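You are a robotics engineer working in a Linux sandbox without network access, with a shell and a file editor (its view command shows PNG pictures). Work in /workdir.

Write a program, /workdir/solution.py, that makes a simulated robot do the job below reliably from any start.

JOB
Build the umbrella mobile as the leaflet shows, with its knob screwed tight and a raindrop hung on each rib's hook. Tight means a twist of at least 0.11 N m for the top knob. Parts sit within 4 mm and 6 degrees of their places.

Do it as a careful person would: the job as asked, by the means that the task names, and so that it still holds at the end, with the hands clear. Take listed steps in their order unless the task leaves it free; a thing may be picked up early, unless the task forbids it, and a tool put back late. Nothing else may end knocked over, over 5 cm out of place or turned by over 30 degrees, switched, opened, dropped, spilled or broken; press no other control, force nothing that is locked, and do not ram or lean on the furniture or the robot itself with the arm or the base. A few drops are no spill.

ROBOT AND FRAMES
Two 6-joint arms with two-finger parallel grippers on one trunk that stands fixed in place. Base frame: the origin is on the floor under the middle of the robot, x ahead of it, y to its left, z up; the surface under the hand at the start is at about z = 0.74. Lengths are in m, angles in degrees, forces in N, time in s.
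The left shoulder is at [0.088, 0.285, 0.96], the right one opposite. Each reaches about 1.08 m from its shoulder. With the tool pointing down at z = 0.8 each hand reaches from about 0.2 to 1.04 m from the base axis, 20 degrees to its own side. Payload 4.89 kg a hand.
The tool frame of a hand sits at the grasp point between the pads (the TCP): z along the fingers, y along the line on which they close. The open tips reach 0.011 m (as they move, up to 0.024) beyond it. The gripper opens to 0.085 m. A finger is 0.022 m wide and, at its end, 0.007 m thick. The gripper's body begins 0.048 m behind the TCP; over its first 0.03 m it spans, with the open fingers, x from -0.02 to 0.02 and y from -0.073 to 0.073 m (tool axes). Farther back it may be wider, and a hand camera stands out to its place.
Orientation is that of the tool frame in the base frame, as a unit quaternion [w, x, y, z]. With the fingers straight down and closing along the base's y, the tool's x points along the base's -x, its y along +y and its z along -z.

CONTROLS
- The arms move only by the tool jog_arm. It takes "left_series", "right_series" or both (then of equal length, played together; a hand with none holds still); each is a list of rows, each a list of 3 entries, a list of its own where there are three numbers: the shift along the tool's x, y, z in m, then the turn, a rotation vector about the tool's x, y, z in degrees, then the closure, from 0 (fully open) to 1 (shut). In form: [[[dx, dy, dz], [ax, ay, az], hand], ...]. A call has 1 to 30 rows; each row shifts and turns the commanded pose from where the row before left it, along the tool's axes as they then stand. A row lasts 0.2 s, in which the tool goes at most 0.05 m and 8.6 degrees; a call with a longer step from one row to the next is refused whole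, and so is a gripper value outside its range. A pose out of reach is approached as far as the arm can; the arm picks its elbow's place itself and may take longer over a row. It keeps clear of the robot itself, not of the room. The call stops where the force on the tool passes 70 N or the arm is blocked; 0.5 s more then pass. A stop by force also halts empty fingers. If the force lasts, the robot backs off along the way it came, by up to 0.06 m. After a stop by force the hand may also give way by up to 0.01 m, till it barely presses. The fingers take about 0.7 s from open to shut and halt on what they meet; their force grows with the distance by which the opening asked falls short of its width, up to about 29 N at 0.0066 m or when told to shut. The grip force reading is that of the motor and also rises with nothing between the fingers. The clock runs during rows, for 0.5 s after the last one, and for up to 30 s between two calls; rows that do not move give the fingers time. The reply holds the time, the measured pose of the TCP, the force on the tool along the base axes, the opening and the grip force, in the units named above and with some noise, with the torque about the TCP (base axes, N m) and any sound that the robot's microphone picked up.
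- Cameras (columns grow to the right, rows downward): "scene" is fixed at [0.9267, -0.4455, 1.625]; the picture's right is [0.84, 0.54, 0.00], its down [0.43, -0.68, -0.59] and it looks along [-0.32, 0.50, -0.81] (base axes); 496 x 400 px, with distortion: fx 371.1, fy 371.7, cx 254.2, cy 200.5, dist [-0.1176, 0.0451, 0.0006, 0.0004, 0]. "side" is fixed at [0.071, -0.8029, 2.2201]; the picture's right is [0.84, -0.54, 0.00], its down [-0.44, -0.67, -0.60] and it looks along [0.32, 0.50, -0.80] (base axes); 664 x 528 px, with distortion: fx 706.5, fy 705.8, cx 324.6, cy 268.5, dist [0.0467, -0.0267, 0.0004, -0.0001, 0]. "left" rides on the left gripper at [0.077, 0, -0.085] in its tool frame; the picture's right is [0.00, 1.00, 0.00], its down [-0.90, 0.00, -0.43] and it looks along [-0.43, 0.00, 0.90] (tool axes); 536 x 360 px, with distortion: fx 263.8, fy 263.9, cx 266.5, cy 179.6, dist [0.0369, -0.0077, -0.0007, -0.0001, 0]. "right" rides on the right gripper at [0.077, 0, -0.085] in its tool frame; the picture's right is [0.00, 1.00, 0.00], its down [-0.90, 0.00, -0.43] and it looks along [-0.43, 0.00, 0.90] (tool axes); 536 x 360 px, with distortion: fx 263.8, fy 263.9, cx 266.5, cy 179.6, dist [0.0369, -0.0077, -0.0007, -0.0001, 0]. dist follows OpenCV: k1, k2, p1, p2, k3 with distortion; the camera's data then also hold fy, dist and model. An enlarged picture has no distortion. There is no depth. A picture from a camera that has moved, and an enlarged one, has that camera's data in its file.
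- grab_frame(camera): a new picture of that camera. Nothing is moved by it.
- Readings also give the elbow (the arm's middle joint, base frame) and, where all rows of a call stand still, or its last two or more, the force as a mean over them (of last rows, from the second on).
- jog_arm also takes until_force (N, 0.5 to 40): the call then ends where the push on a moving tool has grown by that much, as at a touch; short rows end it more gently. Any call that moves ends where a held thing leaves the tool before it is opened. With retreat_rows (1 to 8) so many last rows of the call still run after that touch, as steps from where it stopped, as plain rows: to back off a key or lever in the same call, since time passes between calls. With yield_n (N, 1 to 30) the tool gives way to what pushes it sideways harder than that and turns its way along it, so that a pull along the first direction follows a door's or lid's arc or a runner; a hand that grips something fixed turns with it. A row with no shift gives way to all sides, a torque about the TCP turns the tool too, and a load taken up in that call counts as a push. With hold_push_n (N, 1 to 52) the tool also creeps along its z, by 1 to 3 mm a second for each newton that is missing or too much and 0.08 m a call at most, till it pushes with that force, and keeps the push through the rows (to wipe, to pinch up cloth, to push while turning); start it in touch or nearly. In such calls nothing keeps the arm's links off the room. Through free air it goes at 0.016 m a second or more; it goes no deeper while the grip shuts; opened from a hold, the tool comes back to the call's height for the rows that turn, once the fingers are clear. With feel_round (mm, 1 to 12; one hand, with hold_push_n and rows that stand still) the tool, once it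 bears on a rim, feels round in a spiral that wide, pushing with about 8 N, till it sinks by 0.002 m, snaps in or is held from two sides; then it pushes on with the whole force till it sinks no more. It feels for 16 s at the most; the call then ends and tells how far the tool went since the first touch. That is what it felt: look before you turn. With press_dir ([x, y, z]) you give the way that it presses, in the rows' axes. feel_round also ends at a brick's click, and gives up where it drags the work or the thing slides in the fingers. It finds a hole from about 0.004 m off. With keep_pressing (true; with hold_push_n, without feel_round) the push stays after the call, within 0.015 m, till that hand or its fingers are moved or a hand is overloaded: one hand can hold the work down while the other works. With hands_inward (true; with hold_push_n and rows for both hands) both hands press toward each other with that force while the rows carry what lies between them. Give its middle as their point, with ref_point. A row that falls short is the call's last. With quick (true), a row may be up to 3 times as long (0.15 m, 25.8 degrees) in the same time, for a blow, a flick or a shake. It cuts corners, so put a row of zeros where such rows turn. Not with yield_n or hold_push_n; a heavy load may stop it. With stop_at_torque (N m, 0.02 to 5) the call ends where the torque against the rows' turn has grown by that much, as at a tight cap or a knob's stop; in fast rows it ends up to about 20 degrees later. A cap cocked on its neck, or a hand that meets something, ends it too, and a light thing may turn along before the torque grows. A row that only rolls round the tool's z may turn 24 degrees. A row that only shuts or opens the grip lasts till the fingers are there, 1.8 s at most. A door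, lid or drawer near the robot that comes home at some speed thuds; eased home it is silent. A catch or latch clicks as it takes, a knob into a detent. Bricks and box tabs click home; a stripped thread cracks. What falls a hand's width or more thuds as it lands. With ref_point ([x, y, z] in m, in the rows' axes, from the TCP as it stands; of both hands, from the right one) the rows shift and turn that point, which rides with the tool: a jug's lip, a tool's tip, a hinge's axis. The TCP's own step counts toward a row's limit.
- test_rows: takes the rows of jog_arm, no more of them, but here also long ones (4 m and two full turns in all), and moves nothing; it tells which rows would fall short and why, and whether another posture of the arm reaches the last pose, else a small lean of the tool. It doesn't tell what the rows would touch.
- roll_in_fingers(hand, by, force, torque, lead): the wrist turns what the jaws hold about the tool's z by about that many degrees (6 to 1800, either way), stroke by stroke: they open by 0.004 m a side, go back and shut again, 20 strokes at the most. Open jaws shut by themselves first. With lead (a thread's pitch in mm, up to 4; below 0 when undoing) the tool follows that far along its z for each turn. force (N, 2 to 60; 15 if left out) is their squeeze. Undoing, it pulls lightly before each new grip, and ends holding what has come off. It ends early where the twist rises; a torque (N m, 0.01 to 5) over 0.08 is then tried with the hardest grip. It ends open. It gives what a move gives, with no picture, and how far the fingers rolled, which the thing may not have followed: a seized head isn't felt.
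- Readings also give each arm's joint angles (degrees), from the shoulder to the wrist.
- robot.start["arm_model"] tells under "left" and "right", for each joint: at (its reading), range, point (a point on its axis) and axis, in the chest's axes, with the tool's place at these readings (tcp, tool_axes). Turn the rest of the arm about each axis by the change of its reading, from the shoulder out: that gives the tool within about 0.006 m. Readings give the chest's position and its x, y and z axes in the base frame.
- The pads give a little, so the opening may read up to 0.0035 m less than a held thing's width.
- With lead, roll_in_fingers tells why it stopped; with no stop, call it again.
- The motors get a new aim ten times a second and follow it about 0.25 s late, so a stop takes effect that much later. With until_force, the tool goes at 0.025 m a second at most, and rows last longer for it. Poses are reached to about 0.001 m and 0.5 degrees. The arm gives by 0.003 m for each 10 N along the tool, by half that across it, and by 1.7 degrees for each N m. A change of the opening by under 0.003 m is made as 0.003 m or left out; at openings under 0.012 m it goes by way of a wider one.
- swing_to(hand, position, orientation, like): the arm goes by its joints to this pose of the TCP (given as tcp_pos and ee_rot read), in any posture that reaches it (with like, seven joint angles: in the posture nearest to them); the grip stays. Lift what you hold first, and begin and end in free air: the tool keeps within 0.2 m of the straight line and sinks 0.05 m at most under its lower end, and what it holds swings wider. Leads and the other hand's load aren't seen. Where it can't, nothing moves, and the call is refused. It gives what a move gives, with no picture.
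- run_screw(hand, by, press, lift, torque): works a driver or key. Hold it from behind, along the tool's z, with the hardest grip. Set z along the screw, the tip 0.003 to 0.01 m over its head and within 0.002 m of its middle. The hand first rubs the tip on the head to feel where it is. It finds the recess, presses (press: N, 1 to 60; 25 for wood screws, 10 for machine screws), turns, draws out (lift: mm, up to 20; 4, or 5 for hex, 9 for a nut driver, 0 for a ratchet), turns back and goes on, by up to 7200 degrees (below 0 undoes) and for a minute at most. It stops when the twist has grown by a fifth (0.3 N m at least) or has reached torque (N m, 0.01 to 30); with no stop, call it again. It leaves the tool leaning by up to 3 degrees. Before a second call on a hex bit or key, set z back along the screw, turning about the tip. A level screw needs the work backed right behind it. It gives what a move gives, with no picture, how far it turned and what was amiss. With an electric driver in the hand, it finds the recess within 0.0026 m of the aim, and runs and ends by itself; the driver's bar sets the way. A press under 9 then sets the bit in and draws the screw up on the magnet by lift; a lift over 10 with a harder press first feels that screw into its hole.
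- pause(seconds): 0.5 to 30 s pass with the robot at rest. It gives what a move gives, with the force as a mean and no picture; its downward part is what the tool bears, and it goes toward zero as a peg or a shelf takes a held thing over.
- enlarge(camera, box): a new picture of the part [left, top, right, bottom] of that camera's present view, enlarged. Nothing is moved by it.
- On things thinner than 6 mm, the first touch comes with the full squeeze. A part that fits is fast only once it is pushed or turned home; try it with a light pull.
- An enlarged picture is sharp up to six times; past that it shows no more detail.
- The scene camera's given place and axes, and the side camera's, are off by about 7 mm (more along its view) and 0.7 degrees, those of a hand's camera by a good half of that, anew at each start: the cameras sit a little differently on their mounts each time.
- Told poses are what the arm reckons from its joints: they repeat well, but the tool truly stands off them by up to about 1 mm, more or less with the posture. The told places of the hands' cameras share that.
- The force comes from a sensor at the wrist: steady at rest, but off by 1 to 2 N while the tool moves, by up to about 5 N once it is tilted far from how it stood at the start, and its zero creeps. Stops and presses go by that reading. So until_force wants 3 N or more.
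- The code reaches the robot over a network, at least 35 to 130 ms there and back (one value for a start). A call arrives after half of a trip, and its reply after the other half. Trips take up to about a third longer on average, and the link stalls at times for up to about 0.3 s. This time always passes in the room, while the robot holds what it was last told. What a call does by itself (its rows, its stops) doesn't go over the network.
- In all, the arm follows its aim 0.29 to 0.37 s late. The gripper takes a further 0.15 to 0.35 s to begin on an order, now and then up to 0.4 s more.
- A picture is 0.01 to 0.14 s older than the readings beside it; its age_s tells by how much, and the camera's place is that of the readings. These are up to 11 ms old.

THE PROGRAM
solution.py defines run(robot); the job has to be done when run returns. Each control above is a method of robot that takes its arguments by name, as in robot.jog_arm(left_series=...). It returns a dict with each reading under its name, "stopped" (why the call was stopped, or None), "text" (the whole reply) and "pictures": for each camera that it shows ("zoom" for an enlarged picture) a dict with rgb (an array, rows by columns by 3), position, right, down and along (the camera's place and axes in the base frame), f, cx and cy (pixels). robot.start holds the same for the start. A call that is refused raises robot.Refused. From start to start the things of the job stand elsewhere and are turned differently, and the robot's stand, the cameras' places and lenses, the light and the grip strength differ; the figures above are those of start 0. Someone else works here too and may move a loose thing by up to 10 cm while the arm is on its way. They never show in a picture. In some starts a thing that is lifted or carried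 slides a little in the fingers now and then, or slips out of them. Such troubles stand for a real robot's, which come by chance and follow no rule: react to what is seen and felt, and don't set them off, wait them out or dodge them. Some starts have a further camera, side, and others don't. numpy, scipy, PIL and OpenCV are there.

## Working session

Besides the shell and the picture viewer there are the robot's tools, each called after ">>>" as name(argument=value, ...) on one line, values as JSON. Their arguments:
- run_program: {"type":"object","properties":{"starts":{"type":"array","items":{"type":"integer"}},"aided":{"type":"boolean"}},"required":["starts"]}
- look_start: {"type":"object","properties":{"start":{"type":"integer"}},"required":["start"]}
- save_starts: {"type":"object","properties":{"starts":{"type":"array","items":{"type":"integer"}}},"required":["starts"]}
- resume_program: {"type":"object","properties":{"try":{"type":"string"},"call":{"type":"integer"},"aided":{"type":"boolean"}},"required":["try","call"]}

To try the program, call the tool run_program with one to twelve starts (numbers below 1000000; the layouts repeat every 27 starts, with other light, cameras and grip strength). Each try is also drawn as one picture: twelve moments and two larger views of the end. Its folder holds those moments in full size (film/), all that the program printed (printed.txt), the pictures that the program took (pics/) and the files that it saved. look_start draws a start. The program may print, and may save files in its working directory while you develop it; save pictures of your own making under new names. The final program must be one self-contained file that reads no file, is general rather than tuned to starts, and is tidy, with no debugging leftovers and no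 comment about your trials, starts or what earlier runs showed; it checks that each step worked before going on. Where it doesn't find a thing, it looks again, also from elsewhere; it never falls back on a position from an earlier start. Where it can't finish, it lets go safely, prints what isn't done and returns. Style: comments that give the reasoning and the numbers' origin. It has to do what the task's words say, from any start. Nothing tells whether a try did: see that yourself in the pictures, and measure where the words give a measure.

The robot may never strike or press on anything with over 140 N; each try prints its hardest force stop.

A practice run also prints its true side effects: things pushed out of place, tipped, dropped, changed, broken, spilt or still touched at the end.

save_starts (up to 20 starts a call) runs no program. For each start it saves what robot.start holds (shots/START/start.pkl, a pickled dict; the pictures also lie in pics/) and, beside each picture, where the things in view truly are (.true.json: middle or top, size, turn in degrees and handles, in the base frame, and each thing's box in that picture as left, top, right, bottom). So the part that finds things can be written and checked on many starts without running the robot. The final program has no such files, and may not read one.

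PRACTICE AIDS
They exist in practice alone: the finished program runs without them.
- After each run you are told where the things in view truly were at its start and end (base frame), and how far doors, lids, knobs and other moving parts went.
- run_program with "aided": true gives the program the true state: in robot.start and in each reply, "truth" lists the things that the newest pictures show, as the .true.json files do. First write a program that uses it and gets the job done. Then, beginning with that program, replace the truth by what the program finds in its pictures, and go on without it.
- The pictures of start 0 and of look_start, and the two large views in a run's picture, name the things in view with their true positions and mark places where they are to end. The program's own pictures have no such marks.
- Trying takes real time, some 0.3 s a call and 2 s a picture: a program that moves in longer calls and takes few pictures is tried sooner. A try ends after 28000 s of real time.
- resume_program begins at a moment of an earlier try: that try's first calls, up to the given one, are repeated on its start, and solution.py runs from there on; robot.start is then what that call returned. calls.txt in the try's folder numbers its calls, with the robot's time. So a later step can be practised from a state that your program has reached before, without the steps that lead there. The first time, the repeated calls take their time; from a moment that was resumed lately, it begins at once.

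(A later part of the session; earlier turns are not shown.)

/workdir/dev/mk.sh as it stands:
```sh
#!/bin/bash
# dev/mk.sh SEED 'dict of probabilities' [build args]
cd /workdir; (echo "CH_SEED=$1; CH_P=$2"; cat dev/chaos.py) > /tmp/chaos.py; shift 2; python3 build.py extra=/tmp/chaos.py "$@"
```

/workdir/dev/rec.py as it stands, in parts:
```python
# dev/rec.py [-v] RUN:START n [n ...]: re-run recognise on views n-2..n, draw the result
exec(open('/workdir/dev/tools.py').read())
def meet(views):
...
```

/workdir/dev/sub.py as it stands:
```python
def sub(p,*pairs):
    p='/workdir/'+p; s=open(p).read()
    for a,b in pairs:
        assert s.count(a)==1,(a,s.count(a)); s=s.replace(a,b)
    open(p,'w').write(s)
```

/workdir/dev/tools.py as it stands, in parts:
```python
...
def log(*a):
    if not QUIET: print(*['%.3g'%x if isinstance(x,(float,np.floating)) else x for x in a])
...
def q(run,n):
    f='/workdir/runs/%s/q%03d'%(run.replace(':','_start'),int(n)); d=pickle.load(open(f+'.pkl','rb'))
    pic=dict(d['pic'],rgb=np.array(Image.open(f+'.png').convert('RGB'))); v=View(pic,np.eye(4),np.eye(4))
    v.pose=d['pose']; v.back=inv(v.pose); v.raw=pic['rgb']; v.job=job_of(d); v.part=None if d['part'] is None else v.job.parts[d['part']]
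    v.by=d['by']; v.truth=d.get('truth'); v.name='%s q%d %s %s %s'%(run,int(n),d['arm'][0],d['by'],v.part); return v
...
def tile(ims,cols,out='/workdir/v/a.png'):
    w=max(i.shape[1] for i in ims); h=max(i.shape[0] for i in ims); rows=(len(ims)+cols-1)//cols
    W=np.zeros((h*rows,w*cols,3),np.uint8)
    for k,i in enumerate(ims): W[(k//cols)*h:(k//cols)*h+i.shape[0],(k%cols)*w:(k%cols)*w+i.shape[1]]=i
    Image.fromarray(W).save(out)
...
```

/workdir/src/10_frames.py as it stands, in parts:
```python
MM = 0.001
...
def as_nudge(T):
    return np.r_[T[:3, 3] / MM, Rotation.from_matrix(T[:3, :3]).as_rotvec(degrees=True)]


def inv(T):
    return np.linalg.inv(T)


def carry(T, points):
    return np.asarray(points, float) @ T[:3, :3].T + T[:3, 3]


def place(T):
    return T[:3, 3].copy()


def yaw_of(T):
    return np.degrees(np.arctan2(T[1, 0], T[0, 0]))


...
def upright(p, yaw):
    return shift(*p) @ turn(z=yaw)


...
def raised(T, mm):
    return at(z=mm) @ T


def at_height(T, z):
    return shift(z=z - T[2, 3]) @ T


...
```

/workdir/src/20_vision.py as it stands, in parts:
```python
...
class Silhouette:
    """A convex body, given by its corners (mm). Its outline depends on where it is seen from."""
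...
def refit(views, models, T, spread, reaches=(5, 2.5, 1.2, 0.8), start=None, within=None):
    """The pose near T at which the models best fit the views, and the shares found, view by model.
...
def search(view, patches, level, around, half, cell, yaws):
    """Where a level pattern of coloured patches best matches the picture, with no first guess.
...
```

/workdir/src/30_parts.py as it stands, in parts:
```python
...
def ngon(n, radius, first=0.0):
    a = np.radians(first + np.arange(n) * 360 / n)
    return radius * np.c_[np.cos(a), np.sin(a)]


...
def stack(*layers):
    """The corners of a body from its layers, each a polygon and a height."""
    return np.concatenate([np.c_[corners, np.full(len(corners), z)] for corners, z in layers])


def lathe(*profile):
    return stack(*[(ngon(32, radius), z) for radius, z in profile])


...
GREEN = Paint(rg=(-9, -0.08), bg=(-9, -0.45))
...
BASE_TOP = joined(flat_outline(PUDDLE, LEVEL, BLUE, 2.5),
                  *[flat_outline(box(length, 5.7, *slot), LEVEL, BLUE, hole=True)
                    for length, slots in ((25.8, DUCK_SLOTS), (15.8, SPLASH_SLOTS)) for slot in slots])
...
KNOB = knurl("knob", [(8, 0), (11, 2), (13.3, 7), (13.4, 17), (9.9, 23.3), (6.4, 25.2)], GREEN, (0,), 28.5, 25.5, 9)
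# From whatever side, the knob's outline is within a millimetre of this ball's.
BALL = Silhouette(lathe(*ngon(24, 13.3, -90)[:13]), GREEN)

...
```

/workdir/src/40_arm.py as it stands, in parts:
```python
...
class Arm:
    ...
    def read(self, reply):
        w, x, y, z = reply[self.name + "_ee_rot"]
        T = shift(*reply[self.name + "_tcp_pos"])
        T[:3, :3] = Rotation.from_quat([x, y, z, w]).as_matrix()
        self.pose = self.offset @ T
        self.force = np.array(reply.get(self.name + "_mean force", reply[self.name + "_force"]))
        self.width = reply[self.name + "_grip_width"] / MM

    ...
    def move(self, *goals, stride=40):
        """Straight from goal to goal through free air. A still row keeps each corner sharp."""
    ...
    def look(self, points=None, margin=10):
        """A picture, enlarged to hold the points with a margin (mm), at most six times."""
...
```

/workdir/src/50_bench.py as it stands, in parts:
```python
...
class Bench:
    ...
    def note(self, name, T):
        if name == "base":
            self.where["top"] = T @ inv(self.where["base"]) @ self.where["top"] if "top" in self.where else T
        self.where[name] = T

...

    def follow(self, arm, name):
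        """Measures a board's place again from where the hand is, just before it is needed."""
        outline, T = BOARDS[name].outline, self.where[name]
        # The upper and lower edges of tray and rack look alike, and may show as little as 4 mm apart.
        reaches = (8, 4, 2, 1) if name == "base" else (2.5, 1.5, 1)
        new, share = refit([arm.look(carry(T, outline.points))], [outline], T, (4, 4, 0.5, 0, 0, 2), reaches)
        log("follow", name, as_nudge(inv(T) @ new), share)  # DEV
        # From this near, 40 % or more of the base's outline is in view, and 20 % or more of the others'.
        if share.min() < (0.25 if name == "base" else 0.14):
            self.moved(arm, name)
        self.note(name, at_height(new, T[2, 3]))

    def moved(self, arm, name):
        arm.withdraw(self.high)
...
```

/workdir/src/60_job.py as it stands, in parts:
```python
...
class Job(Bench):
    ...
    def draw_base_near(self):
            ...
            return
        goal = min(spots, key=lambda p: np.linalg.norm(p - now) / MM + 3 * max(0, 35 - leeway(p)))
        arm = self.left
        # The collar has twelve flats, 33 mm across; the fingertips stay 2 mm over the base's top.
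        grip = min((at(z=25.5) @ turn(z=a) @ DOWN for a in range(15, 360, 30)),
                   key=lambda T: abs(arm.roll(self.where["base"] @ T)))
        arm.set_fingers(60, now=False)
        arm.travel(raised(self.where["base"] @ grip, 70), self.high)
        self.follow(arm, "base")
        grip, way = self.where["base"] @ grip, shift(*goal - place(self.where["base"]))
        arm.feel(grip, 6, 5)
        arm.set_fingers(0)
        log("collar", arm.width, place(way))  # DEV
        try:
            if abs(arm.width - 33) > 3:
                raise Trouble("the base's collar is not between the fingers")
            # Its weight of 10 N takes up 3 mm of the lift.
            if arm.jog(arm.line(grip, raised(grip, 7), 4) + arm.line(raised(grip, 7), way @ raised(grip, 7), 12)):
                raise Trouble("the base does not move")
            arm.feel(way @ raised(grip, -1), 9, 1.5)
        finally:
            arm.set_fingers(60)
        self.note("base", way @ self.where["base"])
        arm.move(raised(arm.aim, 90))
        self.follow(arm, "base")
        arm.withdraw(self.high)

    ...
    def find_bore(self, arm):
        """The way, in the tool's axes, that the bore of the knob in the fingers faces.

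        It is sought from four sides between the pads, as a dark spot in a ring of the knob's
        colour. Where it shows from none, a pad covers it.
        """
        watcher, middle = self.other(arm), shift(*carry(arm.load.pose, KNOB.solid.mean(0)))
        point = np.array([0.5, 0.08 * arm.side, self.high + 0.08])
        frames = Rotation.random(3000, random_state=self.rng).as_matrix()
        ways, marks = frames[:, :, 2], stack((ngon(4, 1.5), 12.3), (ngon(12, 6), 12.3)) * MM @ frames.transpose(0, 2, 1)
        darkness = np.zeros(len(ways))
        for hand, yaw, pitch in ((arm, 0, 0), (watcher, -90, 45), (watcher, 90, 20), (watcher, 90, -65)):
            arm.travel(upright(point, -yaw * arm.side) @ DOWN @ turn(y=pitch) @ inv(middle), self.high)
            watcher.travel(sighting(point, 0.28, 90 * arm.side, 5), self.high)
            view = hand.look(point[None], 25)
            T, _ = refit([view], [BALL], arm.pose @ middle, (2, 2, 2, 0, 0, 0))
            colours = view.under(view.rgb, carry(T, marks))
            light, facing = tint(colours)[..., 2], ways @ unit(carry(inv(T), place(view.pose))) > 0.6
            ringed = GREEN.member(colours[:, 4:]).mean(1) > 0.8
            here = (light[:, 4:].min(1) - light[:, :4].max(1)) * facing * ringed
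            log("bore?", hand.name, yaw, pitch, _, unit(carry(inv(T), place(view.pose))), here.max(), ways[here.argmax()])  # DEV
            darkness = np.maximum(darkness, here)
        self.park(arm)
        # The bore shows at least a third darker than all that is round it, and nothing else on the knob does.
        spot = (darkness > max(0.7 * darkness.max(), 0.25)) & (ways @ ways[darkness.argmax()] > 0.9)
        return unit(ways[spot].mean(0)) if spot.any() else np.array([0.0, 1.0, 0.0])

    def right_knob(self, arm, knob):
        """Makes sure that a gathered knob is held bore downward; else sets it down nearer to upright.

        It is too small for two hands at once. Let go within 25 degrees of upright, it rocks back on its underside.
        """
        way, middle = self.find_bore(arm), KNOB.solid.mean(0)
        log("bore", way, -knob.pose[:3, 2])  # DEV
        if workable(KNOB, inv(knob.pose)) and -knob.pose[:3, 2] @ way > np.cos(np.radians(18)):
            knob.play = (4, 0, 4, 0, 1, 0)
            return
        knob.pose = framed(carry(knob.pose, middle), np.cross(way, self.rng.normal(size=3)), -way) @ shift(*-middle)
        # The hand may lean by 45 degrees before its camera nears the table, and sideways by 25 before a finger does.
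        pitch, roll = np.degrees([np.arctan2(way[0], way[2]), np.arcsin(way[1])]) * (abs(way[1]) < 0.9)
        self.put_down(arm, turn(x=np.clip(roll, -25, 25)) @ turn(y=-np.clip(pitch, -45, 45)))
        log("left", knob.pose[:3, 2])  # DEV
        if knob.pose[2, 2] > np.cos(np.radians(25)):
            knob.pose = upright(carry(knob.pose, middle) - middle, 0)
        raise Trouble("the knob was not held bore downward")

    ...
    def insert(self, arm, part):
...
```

```bash
cd /workdir && cat > /tmp/e.py <<'E'
import sys; sys.path.insert(0,'/workdir/dev')
from sub import sub
sub('src/30_parts.py',
('''# From whatever side, the knob's outline is within a millimetre of this ball's.
BALL = Silhouette(lathe(*ngon(24, 13.3, -90)[:13]), GREEN)''','''# From whatever side, the knob's outline is within 1.5 mm of this ball's.
BALL = Silhouette(lathe(*ngon(24, 14.2, -90)[:13]), GREEN)'''))
sub('src/60_job.py',
('''        frames = Rotation.random(3000, random_state=self.rng).as_matrix()
        ways, marks = frames[:, :, 2], stack((ngon(4, 1.5), 12.3), (ngon(12, 6), 12.3)) * MM @ frames.transpose(0, 2, 1)
''','''        # The bore's mouth is rounded, and its dark part begins 9 mm from the knob's middle.
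        frames = Rotation.random(3000, random_state=self.rng).as_matrix()
        ways, marks = frames[:, :, 2], stack((ngon(4, 1.8), 9), (ngon(12, 6), 9)) * MM @ frames.transpose(0, 2, 1)
'''),
('''(2, 2, 2, 0, 0, 0))
            colours''','''(2, 2, 2, 0, 0, 0), (6, 4))
            colours'''),
('''place(view.pose))) > 0.6''','''place(view.pose))) > 0.5'''),
('''light[:, :4].max(1))''','''light[:, :4].mean(1))'''),
('''        # The bore shows at least a third darker than all that is round it, and nothing else on the knob does.
        spot = (darkness > max(0.7 * darkness.max(), 0.25))''','''        # The bore shows darker by a quarter or more than all that is round it; nothing else on the knob does.
        spot = (darkness > max(0.6 * darkness.max(), 0.25))'''),
('''np.cos(np.radians(18))''','''np.cos(np.radians(16))'''),
('''        self.follow(arm, "base")
        grip, way =''','''        self.follow(arm, "base", rough=True)
        grip, way ='''),
('''        arm.move(raised(arm.aim, 90))
        self.follow(arm, "base")
''',''),
)
sub('src/50_bench.py',
('''    def follow(self, arm, name):
        """Measures a board's place again from where the hand is, just before it is needed."""''','''    def follow(self, arm, name, rough=False):
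        """Measures a board's place again from where the hand is, just before it is needed.

        Rough is for a camera whose mount is not yet known, which may put the board a centimetre off.
        """'''),
('''        reaches = (8, 4, 2, 1) if name == "base" else (2.5, 1.5, 1)
        new, share = refit([arm.look(carry(T, outline.points))], [outline], T, (4, 4, 0.5, 0, 0, 2), reaches)
''','''        reaches = (16, 12, 8, 4, 2, 1)[0 if rough else 2:] if name == "base" else (2.5, 1.5, 1)
        spread = (9, 9, 9, 1, 1, 3) if rough else (4, 4, 0.5, 0, 0, 2)
        new, share = refit([arm.look(carry(T, outline.points))], [outline], T, spread, reaches)
'''),
('''        self.note(name, at_height(new, T[2, 3]))

    def moved''','''        self.note(name, upright([*place(new)[:2], T[2, 3]], yaw_of(new)))

    def moved'''),
)
E
python3 /tmp/e.py; cat > /tmp/a.py <<'E'
exec(open('/workdir/dev/tools.py').read())
v=q('022:114',4); T=v.job.where['base']
new,sh=refit([v],[BASE_TOP],T,(9,9,9,1,1,3),(16,12,8,4,2,1)); print(as_nudge(inv(T)@new),sh)
E
python3 /tmp/a.py; sed -n '/def draw_base_near/,/Choosing a grip/p' src/60_job.py | tail -16; dev/mk.sh 3 "dict(duck=0,splash=0,mast=0,hub=0,rib=0,cap=0.5,knob=0.5,drop=0.6)"
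```

```text
[-0.98  0.93  8.97 -0.25 -0.21  0.04] [[0.64]]
        arm.feel(grip, 6, 5)
        arm.set_fingers(0)
        log("collar", arm.width, place(way))  # DEV
        try:
            if abs(arm.width - 33) > 3:
                raise Trouble("the base's collar is not between the fingers")
            # Its weight of 10 N takes up 3 mm of the lift.
            if arm.jog(arm.line(grip, raised(grip, 7), 4) + arm.line(raised(grip, 7), way @ raised(grip, 7), 12)):
                raise Trouble("the base does not move")
            arm.feel(way @ raised(grip, -1), 9, 1.5)
        finally:
            arm.set_fingers(60)
        self.note("base", way @ self.where["base"])
        arm.withdraw(self.high)

    # -- Choosing a grip --------------------------------------------------------
2044 lines
```

>>> run_program(starts=[114,109,112,116,118,121])

```text
start 114: the program ran to its end; ended at 4233 s after 1720 calls; force stops 0; side effects: none; picture: runs/023_start114/film.png
truly, at the start (base frame, m): puddle base middle [0.811, 0.045, 0.758], turned -141.0 degrees; plywood duck middle [0.682, -0.305, 0.772], turned -77.0 degrees; plywood duck middle [0.727, -0.294, 0.772], turned -77.0 degrees; plywood splash middle [0.772, -0.283, 0.772], turned -77.0 degrees; plywood splash middle [0.816, -0.272, 0.772], turned -77.0 degrees; mobile mast middle [0.808, -0.136, 0.849], turned -77.0 degrees; slotted hub middle [0.668, -0.185, 0.772], turned -77.0 degrees; umbrella rib middle [0.757, 0.285, 0.782], turned -80.0 degrees; hanging raindrop middle [0.738, 0.398, 0.781], turned -80.0 degrees; umbrella rib middle [0.793, 0.291, 0.782], turned -80.0 degrees; hanging raindrop middle [0.773, 0.404, 0.781], turned -80.0 degrees; umbrella rib middle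 [0.828, 0.297, 0.782], turned -80.0 degrees; hanging raindrop middle [0.809, 0.41, 0.781], turned -80.0 degrees; umbrella rib middle [0.864, 0.303, 0.782], turned -80.0 degrees; hanging raindrop middle [0.844, 0.416, 0.781], turned -80.0 degrees; umbrella rib middle [0.899, 0.309, 0.782], turned -80.0 degrees
truly, at the end (base frame, m): puddle base middle [0.671, -0.003, 0.758], turned -141.0 degrees; plywood duck middle [0.61, 0.006, 0.774], turned -141.0 degrees; plywood duck middle [0.683, 0.066, 0.774], turned -141.0 degrees; plywood splash middle [0.655, -0.056, 0.774], turned 39.0 degrees; plywood splash middle [0.735, 0.01, 0.774], turned -141.0 degrees; mobile mast middle [0.673, 0.004, 0.853], turned -81.0 degrees; slotted hub middle [0.673, 0.004, 0.89], turned -81.0 degrees; umbrella rib middle [0.625, -0.035, 0.904], turned -141.0 degrees; hanging raindrop middle [0.592, -0.061, 0.876], turned 129.0 degrees; umbrella rib middle [0.721, 0.043, 0.905], turned 39.0 degrees; hanging raindrop middle [0.753, 0.072, 0.878], turned -51.0 degrees; umbrella rib middle [0.683, -0.057, 0.905], turned -80.0 degrees; hanging raindrop middle [0.657, 0.107, 0.877], turned -171.0 degrees; umbrella rib middle [0.663, 0.065, 0.905], turned 99.0 degrees; hanging raindrop middle [0.841, 0.43, 0.774], turned -80.0 degrees; umbrella rib middle [0.731, -0.018, 0.906], turned -20.0 degrees
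Trouble: the fingers missed the drop 1.
Trouble: the fingers met something on their way to the drop 2.
Trouble: the drop 3 is not to be seen.
Trouble: the drop 3 is not to be seen.
Trouble: the drop 3 is not to be seen.
Trouble: the drop 3 is not to be seen.
Giving up: one step has failed again and again.
Not built in: drop 3

start 109: the program ran to its end; ended at 2217 s after 943 calls; force stops 0; side effects: none; picture: runs/023_start109/film.png
truly, at the start (base frame, m): puddle base middle [0.747, -0.039, 0.758], turned 6.0 degrees; plywood duck middle [0.673, -0.347, 0.772], turned -87.0 degrees; plywood duck middle [0.719, -0.345, 0.772], turned -87.0 degrees; plywood splash middle [0.765, -0.342, 0.772], turned -87.0 degrees; plywood splash middle [0.811, -0.339, 0.772], turned -87.0 degrees; mobile mast middle [0.828, -0.204, 0.849], turned -87.0 degrees; slotted hub middle [0.681, -0.226, 0.772], turned -87.0 degrees; umbrella rib middle [0.541, 0.255, 0.782], turned -118.0 degrees; hanging raindrop middle [0.596, 0.356, 0.781], turned -118.0 degrees; umbrella rib middle [0.573, 0.238, 0.782], turned -118.0 degrees; hanging raindrop middle [0.627, 0.339, 0.781], turned -118.0 degrees; umbrella rib middle [0.604, 0.221, 0.782], turned -118.0 degrees; hanging raindrop middle [0.659, 0.322, 0.781], turned -118.0 degrees; umbrella rib middle [0.636, 0.204, 0.782], turned -118.0 degrees; hanging raindrop middle [0.691, 0.305, 0.781], turned -118.0 degrees; umbrella rib middle [0.668, 0.186, 0.782], turned -118.0 degrees
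truly, at the end (base frame, m): puddle base middle [0.668, -0.013, 0.758], turned 6.0 degrees; plywood duck middle [0.713, -0.054, 0.774], turned 6.0 degrees; plywood duck middle [0.62, -0.064, 0.774], turned 6.0 degrees; plywood splash middle [0.711, 0.022, 0.774], turned 6.0 degrees; plywood splash middle [0.607, 0.011, 0.774], turned -173.0 degrees; mobile mast middle [0.663, -0.017, 0.853], turned -54.0 degrees; slotted hub middle [0.662, -0.017, 0.89], turned -54.0 degrees; umbrella rib middle [0.724, -0.011, 0.904], turned 6.0 degrees; hanging raindrop middle [0.766, -0.007, 0.876], turned 96.0 degrees; umbrella rib middle [0.601, -0.025, 0.905], turned -174.0 degrees; hanging raindrop middle [0.559, -0.028, 0.877], turned 96.0 degrees; umbrella rib middle [0.687, 0.039, 0.906], turned 67.0 degrees; hanging raindrop middle [0.704, 0.078, 0.878], turned 156.0 degrees; umbrella rib middle [0.638, -0.075, 0.904], turned -114.0 degrees; hanging raindrop middle [0.621, -0.112, 0.876], turned 156.0 degrees; umbrella rib middle [0.626, 0.032, 0.905], turned 126.0 degrees
Trouble: the knob has slipped out of the fingers.
Trouble: the fingers met something on their way to the drop 6.
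The mobile is built and its knob is tight.

start 112: the program ran to its end; ended at 1625 s after 635 calls; force stops 0; side effects: none; picture: runs/023_start112/film.png
truly, at the start (base frame, m): puddle base middle [0.597, -0.006, 0.758], turned 111.0 degrees; plywood duck middle [0.586, -0.397, 0.772], turned -56.0 degrees; plywood duck middle [0.624, -0.371, 0.772], turned -56.0 degrees; plywood splash middle [0.662, -0.346, 0.772], turned -56.0 degrees; plywood splash middle [0.701, -0.32, 0.772], turned -56.0 degrees; mobile mast middle [0.647, -0.195, 0.849], turned -56.0 degrees; slotted hub middle [0.531, -0.289, 0.772], turned -56.0 degrees; umbrella rib middle [0.566, 0.257, 0.782], turned -92.0 degrees; hanging raindrop middle [0.57, 0.372, 0.781], turned -92.0 degrees; umbrella rib middle [0.602, 0.256, 0.782], turned -92.0 degrees; hanging raindrop middle [0.606, 0.371, 0.781], turned -92.0 degrees; umbrella rib middle [0.638, 0.254, 0.782], turned -92.0 degrees; hanging raindrop middle [0.642, 0.369, 0.781], turned -92.0 degrees; umbrella rib middle [0.674, 0.253, 0.782], turned -92.0 degrees; hanging raindrop middle [0.678, 0.368, 0.781], turned -92.0 degrees; umbrella rib middle [0.71, 0.252, 0.782], turned -92.0 degrees
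truly, at the end (base frame, m): puddle base middle [0.597, -0.006, 0.758], turned 111.0 degrees; plywood duck middle [0.624, 0.049, 0.774], turned 112.0 degrees; plywood duck middle [0.659, -0.039, 0.774], turned 112.0 degrees; plywood splash middle [0.916, -0.02, 0.76], turned 36.0 degrees; plywood splash middle [0.59, -0.071, 0.774], turned 111.0 degrees; mobile mast middle [0.647, -0.195, 0.849], turned -56.0 degrees; slotted hub middle [0.531, -0.289, 0.772], turned -56.0 degrees; umbrella rib middle [0.566, 0.257, 0.782], turned -92.0 degrees; hanging raindrop middle [0.57, 0.372, 0.781], turned -92.0 degrees; umbrella rib middle [0.602, 0.256, 0.782], turned -92.0 degrees; hanging raindrop middle [0.606, 0.371, 0.781], turned -92.0 degrees; umbrella rib middle [0.638, 0.254, 0.782], turned -92.0 degrees; hanging raindrop middle [0.642, 0.369, 0.781], turned -92.0 degrees; umbrella rib middle [0.674, 0.253, 0.782], turned -92.0 degrees; hanging raindrop middle [0.678, 0.368, 0.781], turned -92.0 degrees; umbrella rib middle [0.71, 0.252, 0.782], turned -92.0 degrees
Trouble: the splash 1 has slipped out of the fingers.
Trouble: the splash 1 is not to be seen.
Trouble: the splash 1 is not to be seen.
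Trouble: the splash 1 is not to be seen.
Trouble: the splash 1 is not to be seen.
Giving up: one step has failed again and again.
Not built in: splash 1, mast, hub, rib 1, rib 2, rib 3, rib 4, rib 5, rib 6, cap, knob, drop 1, drop 2, drop 3, drop 4, drop 5, drop 6

start 116: the program ran to its end; ended at 2799 s after 1163 calls; force stops 0; side effects: none; picture: runs/023_start116/film.png
truly, at the start (base frame, m): puddle base middle [0.764, 0.067, 0.758], turned 177.0 degrees; plywood duck middle [0.756, -0.214, 0.772], turned -112.0 degrees; plywood duck middle [0.799, -0.231, 0.772], turned -112.0 degrees; plywood splash middle [0.842, -0.248, 0.772], turned -112.0 degrees; plywood splash middle [0.885, -0.264, 0.772], turned -112.0 degrees; mobile mast middle [0.957, -0.149, 0.849], turned -112.0 degrees; slotted hub middle [0.814, -0.107, 0.772], turned -112.0 degrees; umbrella rib middle [0.674, 0.267, 0.782], turned -60.0 degrees; hanging raindrop middle [0.616, 0.366, 0.781], turned -60.0 degrees; umbrella rib middle [0.705, 0.285, 0.782], turned -60.0 degrees; hanging raindrop middle [0.647, 0.385, 0.781], turned -60.0 degrees; umbrella rib middle [0.736, 0.303, 0.782], turned -60.0 degrees; hanging raindrop middle [0.678, 0.403, 0.781], turned -60.0 degrees; umbrella rib middle [0.767, 0.321, 0.782], turned -60.0 degrees; hanging raindrop middle [0.709, 0.421, 0.781], turned -60.0 degrees; umbrella rib middle [0.798, 0.339, 0.782], turned -60.0 degrees
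truly, at the end (base frame, m): puddle base middle [0.662, 0.006, 0.758], turned 177.0 degrees; plywood duck middle [0.624, 0.054, 0.774], turned 177.0 degrees; plywood duck middle [0.718, 0.049, 0.774], turned 177.0 degrees; plywood splash middle [0.614, -0.022, 0.774], turned 177.0 degrees; plywood splash middle [0.718, -0.027, 0.774], turned 177.0 degrees; mobile mast middle [0.668, 0.009, 0.853], turned -125.0 degrees; slotted hub middle [0.668, 0.009, 0.89], turned -124.0 degrees; umbrella rib middle [0.607, 0.013, 0.905], turned 176.0 degrees; hanging raindrop middle [0.56, 0.015, 0.878], turned -94.0 degrees; umbrella rib middle [0.73, 0.005, 0.904], turned -4.0 degrees; hanging raindrop middle [0.774, 0.004, 0.876], turned -94.0 degrees; umbrella rib middle [0.634, -0.043, 0.904], turned -123.0 degrees; hanging raindrop middle [0.611, -0.076, 0.876], turned -34.0 degrees; umbrella rib middle [0.703, 0.061, 0.905], turned 57.0 degrees; hanging raindrop middle [0.726, 0.097, 0.877], turned -34.0 degrees; umbrella rib middle [0.696, -0.047, 0.904], turned -64.0 degrees
Trouble: the fingers met something on their way to the drop 1.
Trouble: the fingers missed the drop 3.
The mobile is built and its knob is tight.

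start 118: the program ran to its end; ended at 1815 s after 767 calls; force stops 0; side effects: none; picture: runs/023_start118/film.png
truly, at the start (base frame, m): puddle base middle [0.64, 0.046, 0.758], turned -45.0 degrees; plywood duck middle [0.615, -0.269, 0.772], turned -92.0 degrees; plywood duck middle [0.661, -0.271, 0.772], turned -92.0 degrees; plywood splash middle [0.707, -0.272, 0.772], turned -92.0 degrees; plywood splash middle [0.753, -0.274, 0.772], turned -92.0 degrees; mobile mast middle [0.782, -0.141, 0.849], turned -92.0 degrees; slotted hub middle [0.634, -0.149, 0.772], turned -92.0 degrees; umbrella rib middle [0.747, 0.299, 0.782], turned -93.0 degrees; hanging raindrop middle [0.754, 0.413, 0.781], turned -93.0 degrees; umbrella rib middle [0.783, 0.297, 0.782], turned -93.0 degrees; hanging raindrop middle [0.79, 0.411, 0.781], turned -93.0 degrees; umbrella rib middle [0.819, 0.294, 0.782], turned -93.0 degrees; hanging raindrop middle [0.825, 0.409, 0.781], turned -93.0 degrees; umbrella rib middle [0.855, 0.292, 0.782], turned -93.0 degrees; hanging raindrop middle [0.861, 0.407, 0.781], turned -93.0 degrees; umbrella rib middle [0.891, 0.29, 0.782], turned -93.0 degrees
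truly, at the end (base frame, m): puddle base middle [0.64, 0.046, 0.758], turned -46.0 degrees; plywood duck middle [0.636, -0.015, 0.774], turned -45.0 degrees; plywood duck middle [0.569, 0.053, 0.774], turned -46.0 degrees; plywood splash middle [0.694, 0.035, 0.774], turned 134.0 degrees; plywood splash middle [0.62, 0.109, 0.774], turned 134.0 degrees; mobile mast middle [0.633, 0.048, 0.853], turned -46.0 degrees; slotted hub middle [0.632, 0.047, 0.89], turned -45.0 degrees; umbrella rib middle [0.676, 0.003, 0.904], turned -45.0 degrees; hanging raindrop middle [0.705, -0.027, 0.876], turned -135.0 degrees; umbrella rib middle [0.589, 0.091, 0.905], turned 135.0 degrees; hanging raindrop middle [0.56, 0.121, 0.877], turned 45.0 degrees; umbrella rib middle [0.692, 0.063, 0.905], turned 15.0 degrees; hanging raindrop middle [0.733, 0.074, 0.878], turned 105.0 degrees; umbrella rib middle [0.572, 0.031, 0.904], turned -165.0 degrees; hanging raindrop middle [0.532, 0.02, 0.876], turned 105.0 degrees; umbrella rib middle [0.649, 0.107, 0.906], turned 75.0 degrees
The mobile is built and its knob is tight.

start 121: the program ran to its end; ended at 2065 s after 851 calls; force stops 0; side effects: none; picture: runs/023_start121/film.png
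truly, at the start (base frame, m): puddle base middle [0.699, -0.019, 0.758], turned -87.0 degrees; plywood duck middle [0.771, -0.363, 0.772], turned -75.0 degrees; plywood duck middle [0.816, -0.351, 0.772], turned -75.0 degrees; plywood splash middle [0.86, -0.339, 0.772], turned -75.0 degrees; plywood splash middle [0.904, -0.327, 0.772], turned -75.0 degrees; mobile mast middle [0.893, -0.191, 0.849], turned -75.0 degrees; slotted hub middle [0.754, -0.243, 0.772], turned -75.0 degrees; umbrella rib middle [0.794, 0.218, 0.782], turned -73.0 degrees; hanging raindrop middle [0.759, 0.327, 0.781], turned -73.0 degrees; umbrella rib middle [0.828, 0.228, 0.782], turned -73.0 degrees; hanging raindrop middle [0.794, 0.338, 0.781], turned -73.0 degrees; umbrella rib middle [0.862, 0.239, 0.782], turned -73.0 degrees; hanging raindrop middle [0.828, 0.349, 0.781], turned -73.0 degrees; umbrella rib middle [0.897, 0.25, 0.782], turned -73.0 degrees; hanging raindrop middle [0.862, 0.359, 0.781], turned -73.0 degrees; umbrella rib middle [0.931, 0.26, 0.782], turned -73.0 degrees
truly, at the end (base frame, m): puddle base middle [0.668, -0.013, 0.758], turned -88.0 degrees; plywood duck middle [0.624, -0.055, 0.774], turned -88.0 degrees; plywood duck middle [0.62, 0.039, 0.774], turned -88.0 degrees; plywood splash middle [0.7, -0.057, 0.774], turned 92.0 degrees; plywood splash middle [0.696, 0.047, 0.774], turned -87.0 degrees; mobile mast middle [0.664, -0.007, 0.853], turned -87.0 degrees; slotted hub middle [0.664, -0.007, 0.89], turned -88.0 degrees; umbrella rib middle [0.666, -0.069, 0.904], turned -88.0 degrees; hanging raindrop middle [0.669, -0.109, 0.876], turned -178.0 degrees; umbrella rib middle [0.662, 0.055, 0.905], turned 92.0 degrees; hanging raindrop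 middle [0.661, 0.097, 0.877], turned 3.0 degrees; umbrella rib middle [0.719, -0.036, 0.904], turned -28.0 degrees; hanging raindrop middle [0.756, -0.055, 0.876], turned 62.0 degrees; umbrella rib middle [0.609, 0.022, 0.905], turned 152.0 degrees; hanging raindrop middle [0.573, 0.043, 0.878], turned 62.0 degrees; umbrella rib middle [0.717, 0.026, 0.904], turned 32.0 degrees
Trouble: the rib 4 has slipped out of the fingers.
Trouble: the drop 3 has slipped out of the fingers.
The mobile is built and its knob is tight.
```

```bash
cd /workdir; grep -v guess runs/023_start112/log.txt | sed -n '/checkpoint splash 1/,$p' | head -42 | cut -c1-150; echo; grep -v guess runs/023_start114/log.txt | sed -n '/checkpoint drop 3/,$p' | grep -v "None$" | head -30 | cut -c1-150
```

```text
c87 p25 t188 == checkpoint splash 1 stored
c89 p26 t193 follow tray [-0.08  0.19  0.3   0.    0.    0.02] [[0.57]]
c94 p26 t202 gripped splash 1 3.8 4 [0.18 0.84 0.05]
c95 p26 t204 lifted 0.78
c97 p26 t210 STOPPED jog_arm stopped in row 15 (right hand): the held thing left the tool; the commanded pose is now the measured one
c97 p26 t210 HEARD heard: thudstopped in row 15 (right hand): the held thing l
c97 p26 t210 TROUBLE the splash 1 has slipped out of the fingers
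c100 p27 t217 find base 0.7 [[0.77]] [0.6021 -0.0107 0.7624 yaw 111.47]
c102 p28 t221 find rack 0.7 [[0.84]] [0.6577 0.2902 0.7480 yaw -92.10]
c102 p28 t221 wall 0.595
c105 p29 t229 find tray 0.7 [[0.97]] [0.6160 -0.2951 0.7591 yaw -56.49]
c111 p32 t239 locate splash 1 [ 0.6  -0.21  0.77] 0 None
c118 p35 t261 locate splash 1 [ 0.4  -0.21  0.77] 0 None
c125 p38 t281 locate splash 1 [ 0.6  -0.41  0.77] 0 None
c131 p41 t300 locate splash 1 [ 0.6  -0.01  0.77] 0 None
c137 p44 t316 locate splash 1 [ 0.8  -0.21  0.77] 0 None
c144 p47 t335 locate splash 1 [ 0.4  -0.41  0.77] 0 None
c150 p50 t352 locate splash 1 [ 0.4  -0.01  0.77] 0 None
c157 p53 t374 locate splash 1 [ 0.8  -0.41  0.77] 0 None
c163 p56 t388 locate splash 1 [ 0.8  -0.01  0.77] 0 None
c170 p59 t410 locate splash 1 [0.6  0.19 0.77] 0 None
c177 p62 t431 locate splash 1 [0.4  0.19 0.77] 0 None
c184 p65 t451 locate splash 1 [0.8  0.19 0.77] 0.216 [859.74 245.01 799.3  -97.15 -93.35 -42.63]
c190 p68 t468 locate splash 1 [0.6  0.39 0.77] 0 None
c196 p71 t483 locate splash 1 [0.4  0.39 0.77] 0 None
c202 p74 t498 locate splash 1 [0.8  0.39 0.77] 0.251 [851.52 368.1  756.46  87.16 -34.03  47.11]
c208 p77 t514 closer splash 1 [0.85 0.36 0.76] 0 None
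c214 p80 t525 locate splash 1 [0.6  0.59 0.77] 0 None
c220 p83 t538 locate splash 1 [0.4  0.59 0.77] 0 None
c226 p86 t549 locate splash 1 [0.8  0.59 0.77] 0 None
c226 p86 t549 TROUBLE the splash 1 is not to be seen
c226 p86 t549 == checkpoint splash 2 stored
c229 p87 t564 follow tray [ 0.18 -0.32 -0.1   0.    0.   -0.06] [[0.55]]
c234 p87 t573 gripped splash 2 3.8 4 [-0.08  0.62  0.19]
c235 p87 t575 lifted 0.76
c238 p88 t582 pad [-0.1   0.    0.56  0.    0.   -0.  ] [[0.39]]
c238 p88 t582 inspect splash 2 [ 0.71 -0.   -0.02  0.   -0.09 -0.  ] [0.47]
c240 p89 t587 follow base [-0.08 -0.55  0.2   0.    0.   -0.38] [[0.51]]
c244 p89 t594 felt splash 2 6 [0. 0. 0. 0. 0. 0.] True [-0.44 -0.35  0.03] [1.1 0.4 1.4]
c249 p90 t604 confirm splash 2 right [1.52 0.24] [[0.88]] 0.64
c249 p90 t604 == checkpoint splash 1 lost
c252 p91 t612 find base 0.7 [[0.74]] [0.6026 -0.0105 0.7622 yaw 111.74]

c1023 p348 t2485 == checkpoint drop 3 stored
c1026 p349 t2493 follow rack [-0.13  0.06  0.41  0.    0.   -0.04] [[0.48]]
c1029 p349 t2499 gripped drop 3 4 4 [-0.75  0.08  3.39]
c1032 p349 t2504 CHAOS drop 3 [808.5 408.9 854.6]
c1032 p349 t2504 TROUBLE the drop 3 has been dropped on purpose
c1037 p350 t2518 find base 0.7 [[0.44]] [0.6726 0.0030 0.7630 yaw -140.71]
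c1039 p351 t2521 find rack 0.7 [[0.74]] [0.8375 0.3350 0.7493 yaw -80.37]
c1039 p351 t2521 wall 0.645
c1042 p352 t2530 find tray 0.7 [[0.95]] [0.7452 -0.2201 0.7609 yaw -76.48]
c1050 p355 t2550 locate drop 3 [0.81 0.41 0.77] 0.2 [807.98 410.19 747.93   0.05   0.03 -80.07]
c1160 p406 t2831 TROUBLE the drop 3 is not to be seen
c1160 p406 t2831 == checkpoint drop 4 stored
c1163 p407 t2841 follow rack [ 0.04  0.08  0.27  0.    0.   -0.  ] [[0.46]]
c1168 p407 t2849 gripped drop 4 4 4 [-1.58 -0.27  2.62]
c1169 p407 t2851 lifted 0.32
c1171 p407 t2854 HEARD heard: thud
c1172 p407 t2855 CHAOS drop 4 [843.8 414.9 964.4]
c1172 p407 t2855 TROUBLE the drop 4 has been dropped on purpose
c1177 p408 t2868 find base 0.7 [[0.45]] [0.6728 0.0028 0.7625 yaw -140.72]
c1179 p409 t2872 find rack 0.7 [[0.74]] [0.8375 0.3350 0.7493 yaw -80.37]
c1179 p409 t2872 wall 0.645
c1182 p410 t2879 find tray 0.7 [[0.88]] [0.7452 -0.2203 0.7610 yaw -76.50]
c1189 p413 t2898 locate drop 4 [0.84 0.42 0.77] 0.337 [1004.01  335.7   783.92 -103.63  -63.28  -45.98]
c1195 p416 t2909 closer drop 4 [1.01 0.36 0.77] 0.264 [1001.93  336.12  785.6  -105.69  -62.04  -48.66]
c1201 p419 t2925 locate drop 4 [0.84 0.22 0.77] 0.288 [1013.84  193.07  776.3    52.05  100.4  -102.99]
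c1213 p425 t2954 locate drop 4 [0.64 0.42 0.77] 0.34 [808.87 409.99 748.08   1.2   -1.22 -80.46]
c1220 p428 t2974 closer drop 4 [0.81 0.41 0.77] 0.523 [807.62 410.11 748.26  -0.15   0.27 -81.3 ]
c1220 p428 t2974 gather drop 4 94 0.293 4 [  0.   0.  71. 180.   0.   0.] True
c1224 p428 t2990 reached False -1.76 [-1.2 -0.2  2.9]
c1225 p428 t2992 gripped drop 4 4 4 [-0.23 -0.16  2.92]
```

```bash
cd /workdir && grep -v guess runs/023_start114/log.txt | sed -n '/checkpoint drop 3 lost/,$p' | grep -v "None$" | head -12 | cut -c1-150; python3 - <<'E'
exec(open('/workdir/dev/tools.py').read())
ims=[q('023:112',n).raw[::-1,::-1] for n in (27,54,55)]+[q('023:114',n).raw[::-1,::-1] for n in (353,354,355)]
import re
L=open('runs/023_start114/log.txt').read(); n=int(re.search(r'p(\d+) t\d+ locate drop 3',L[L.index('checkpoint drop 3 lost'):]).group(1)); print(n)
ims+=[q('023:114',k).raw[::-1,::-1] for k in range(n-2,n+1)]
tile(ims,3)
E
```

```text
c1346 p453 t3282 == checkpoint drop 3 lost
c1349 p454 t3290 find base 0.7 [[0.45]] [0.6727 0.0030 0.7629 yaw -140.82]
c1351 p455 t3294 find rack 0.7 [[0.66]] [0.8377 0.3354 0.7489 yaw -80.20]
c1351 p455 t3294 wall 0.645
c1354 p456 t3302 find tray 0.7 [[0.89]] [0.7449 -0.2199 0.7610 yaw -76.50]
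c1469 p510 t3593 TROUBLE the drop 3 is not to be seen
c1472 p511 t3603 find base 0.7 [[0.45]] [0.6725 0.0027 0.7624 yaw -140.79]
c1474 p512 t3607 find rack 0.7 [[0.65]] [0.8381 0.3350 0.7485 yaw -80.22]
c1474 p512 t3607 wall 0.645
c1477 p513 t3614 find tray 0.7 [[0.86]] [0.7451 -0.2197 0.7608 yaw -76.48]
c1537 p540 t3763 locate drop 3 [0.61 0.01 0.77] 0.197 [678.1   45.53 799.75 119.57 111.39 -42.49]
c1594 p567 t3910 TROUBLE the drop 3 is not to be seen
459
```

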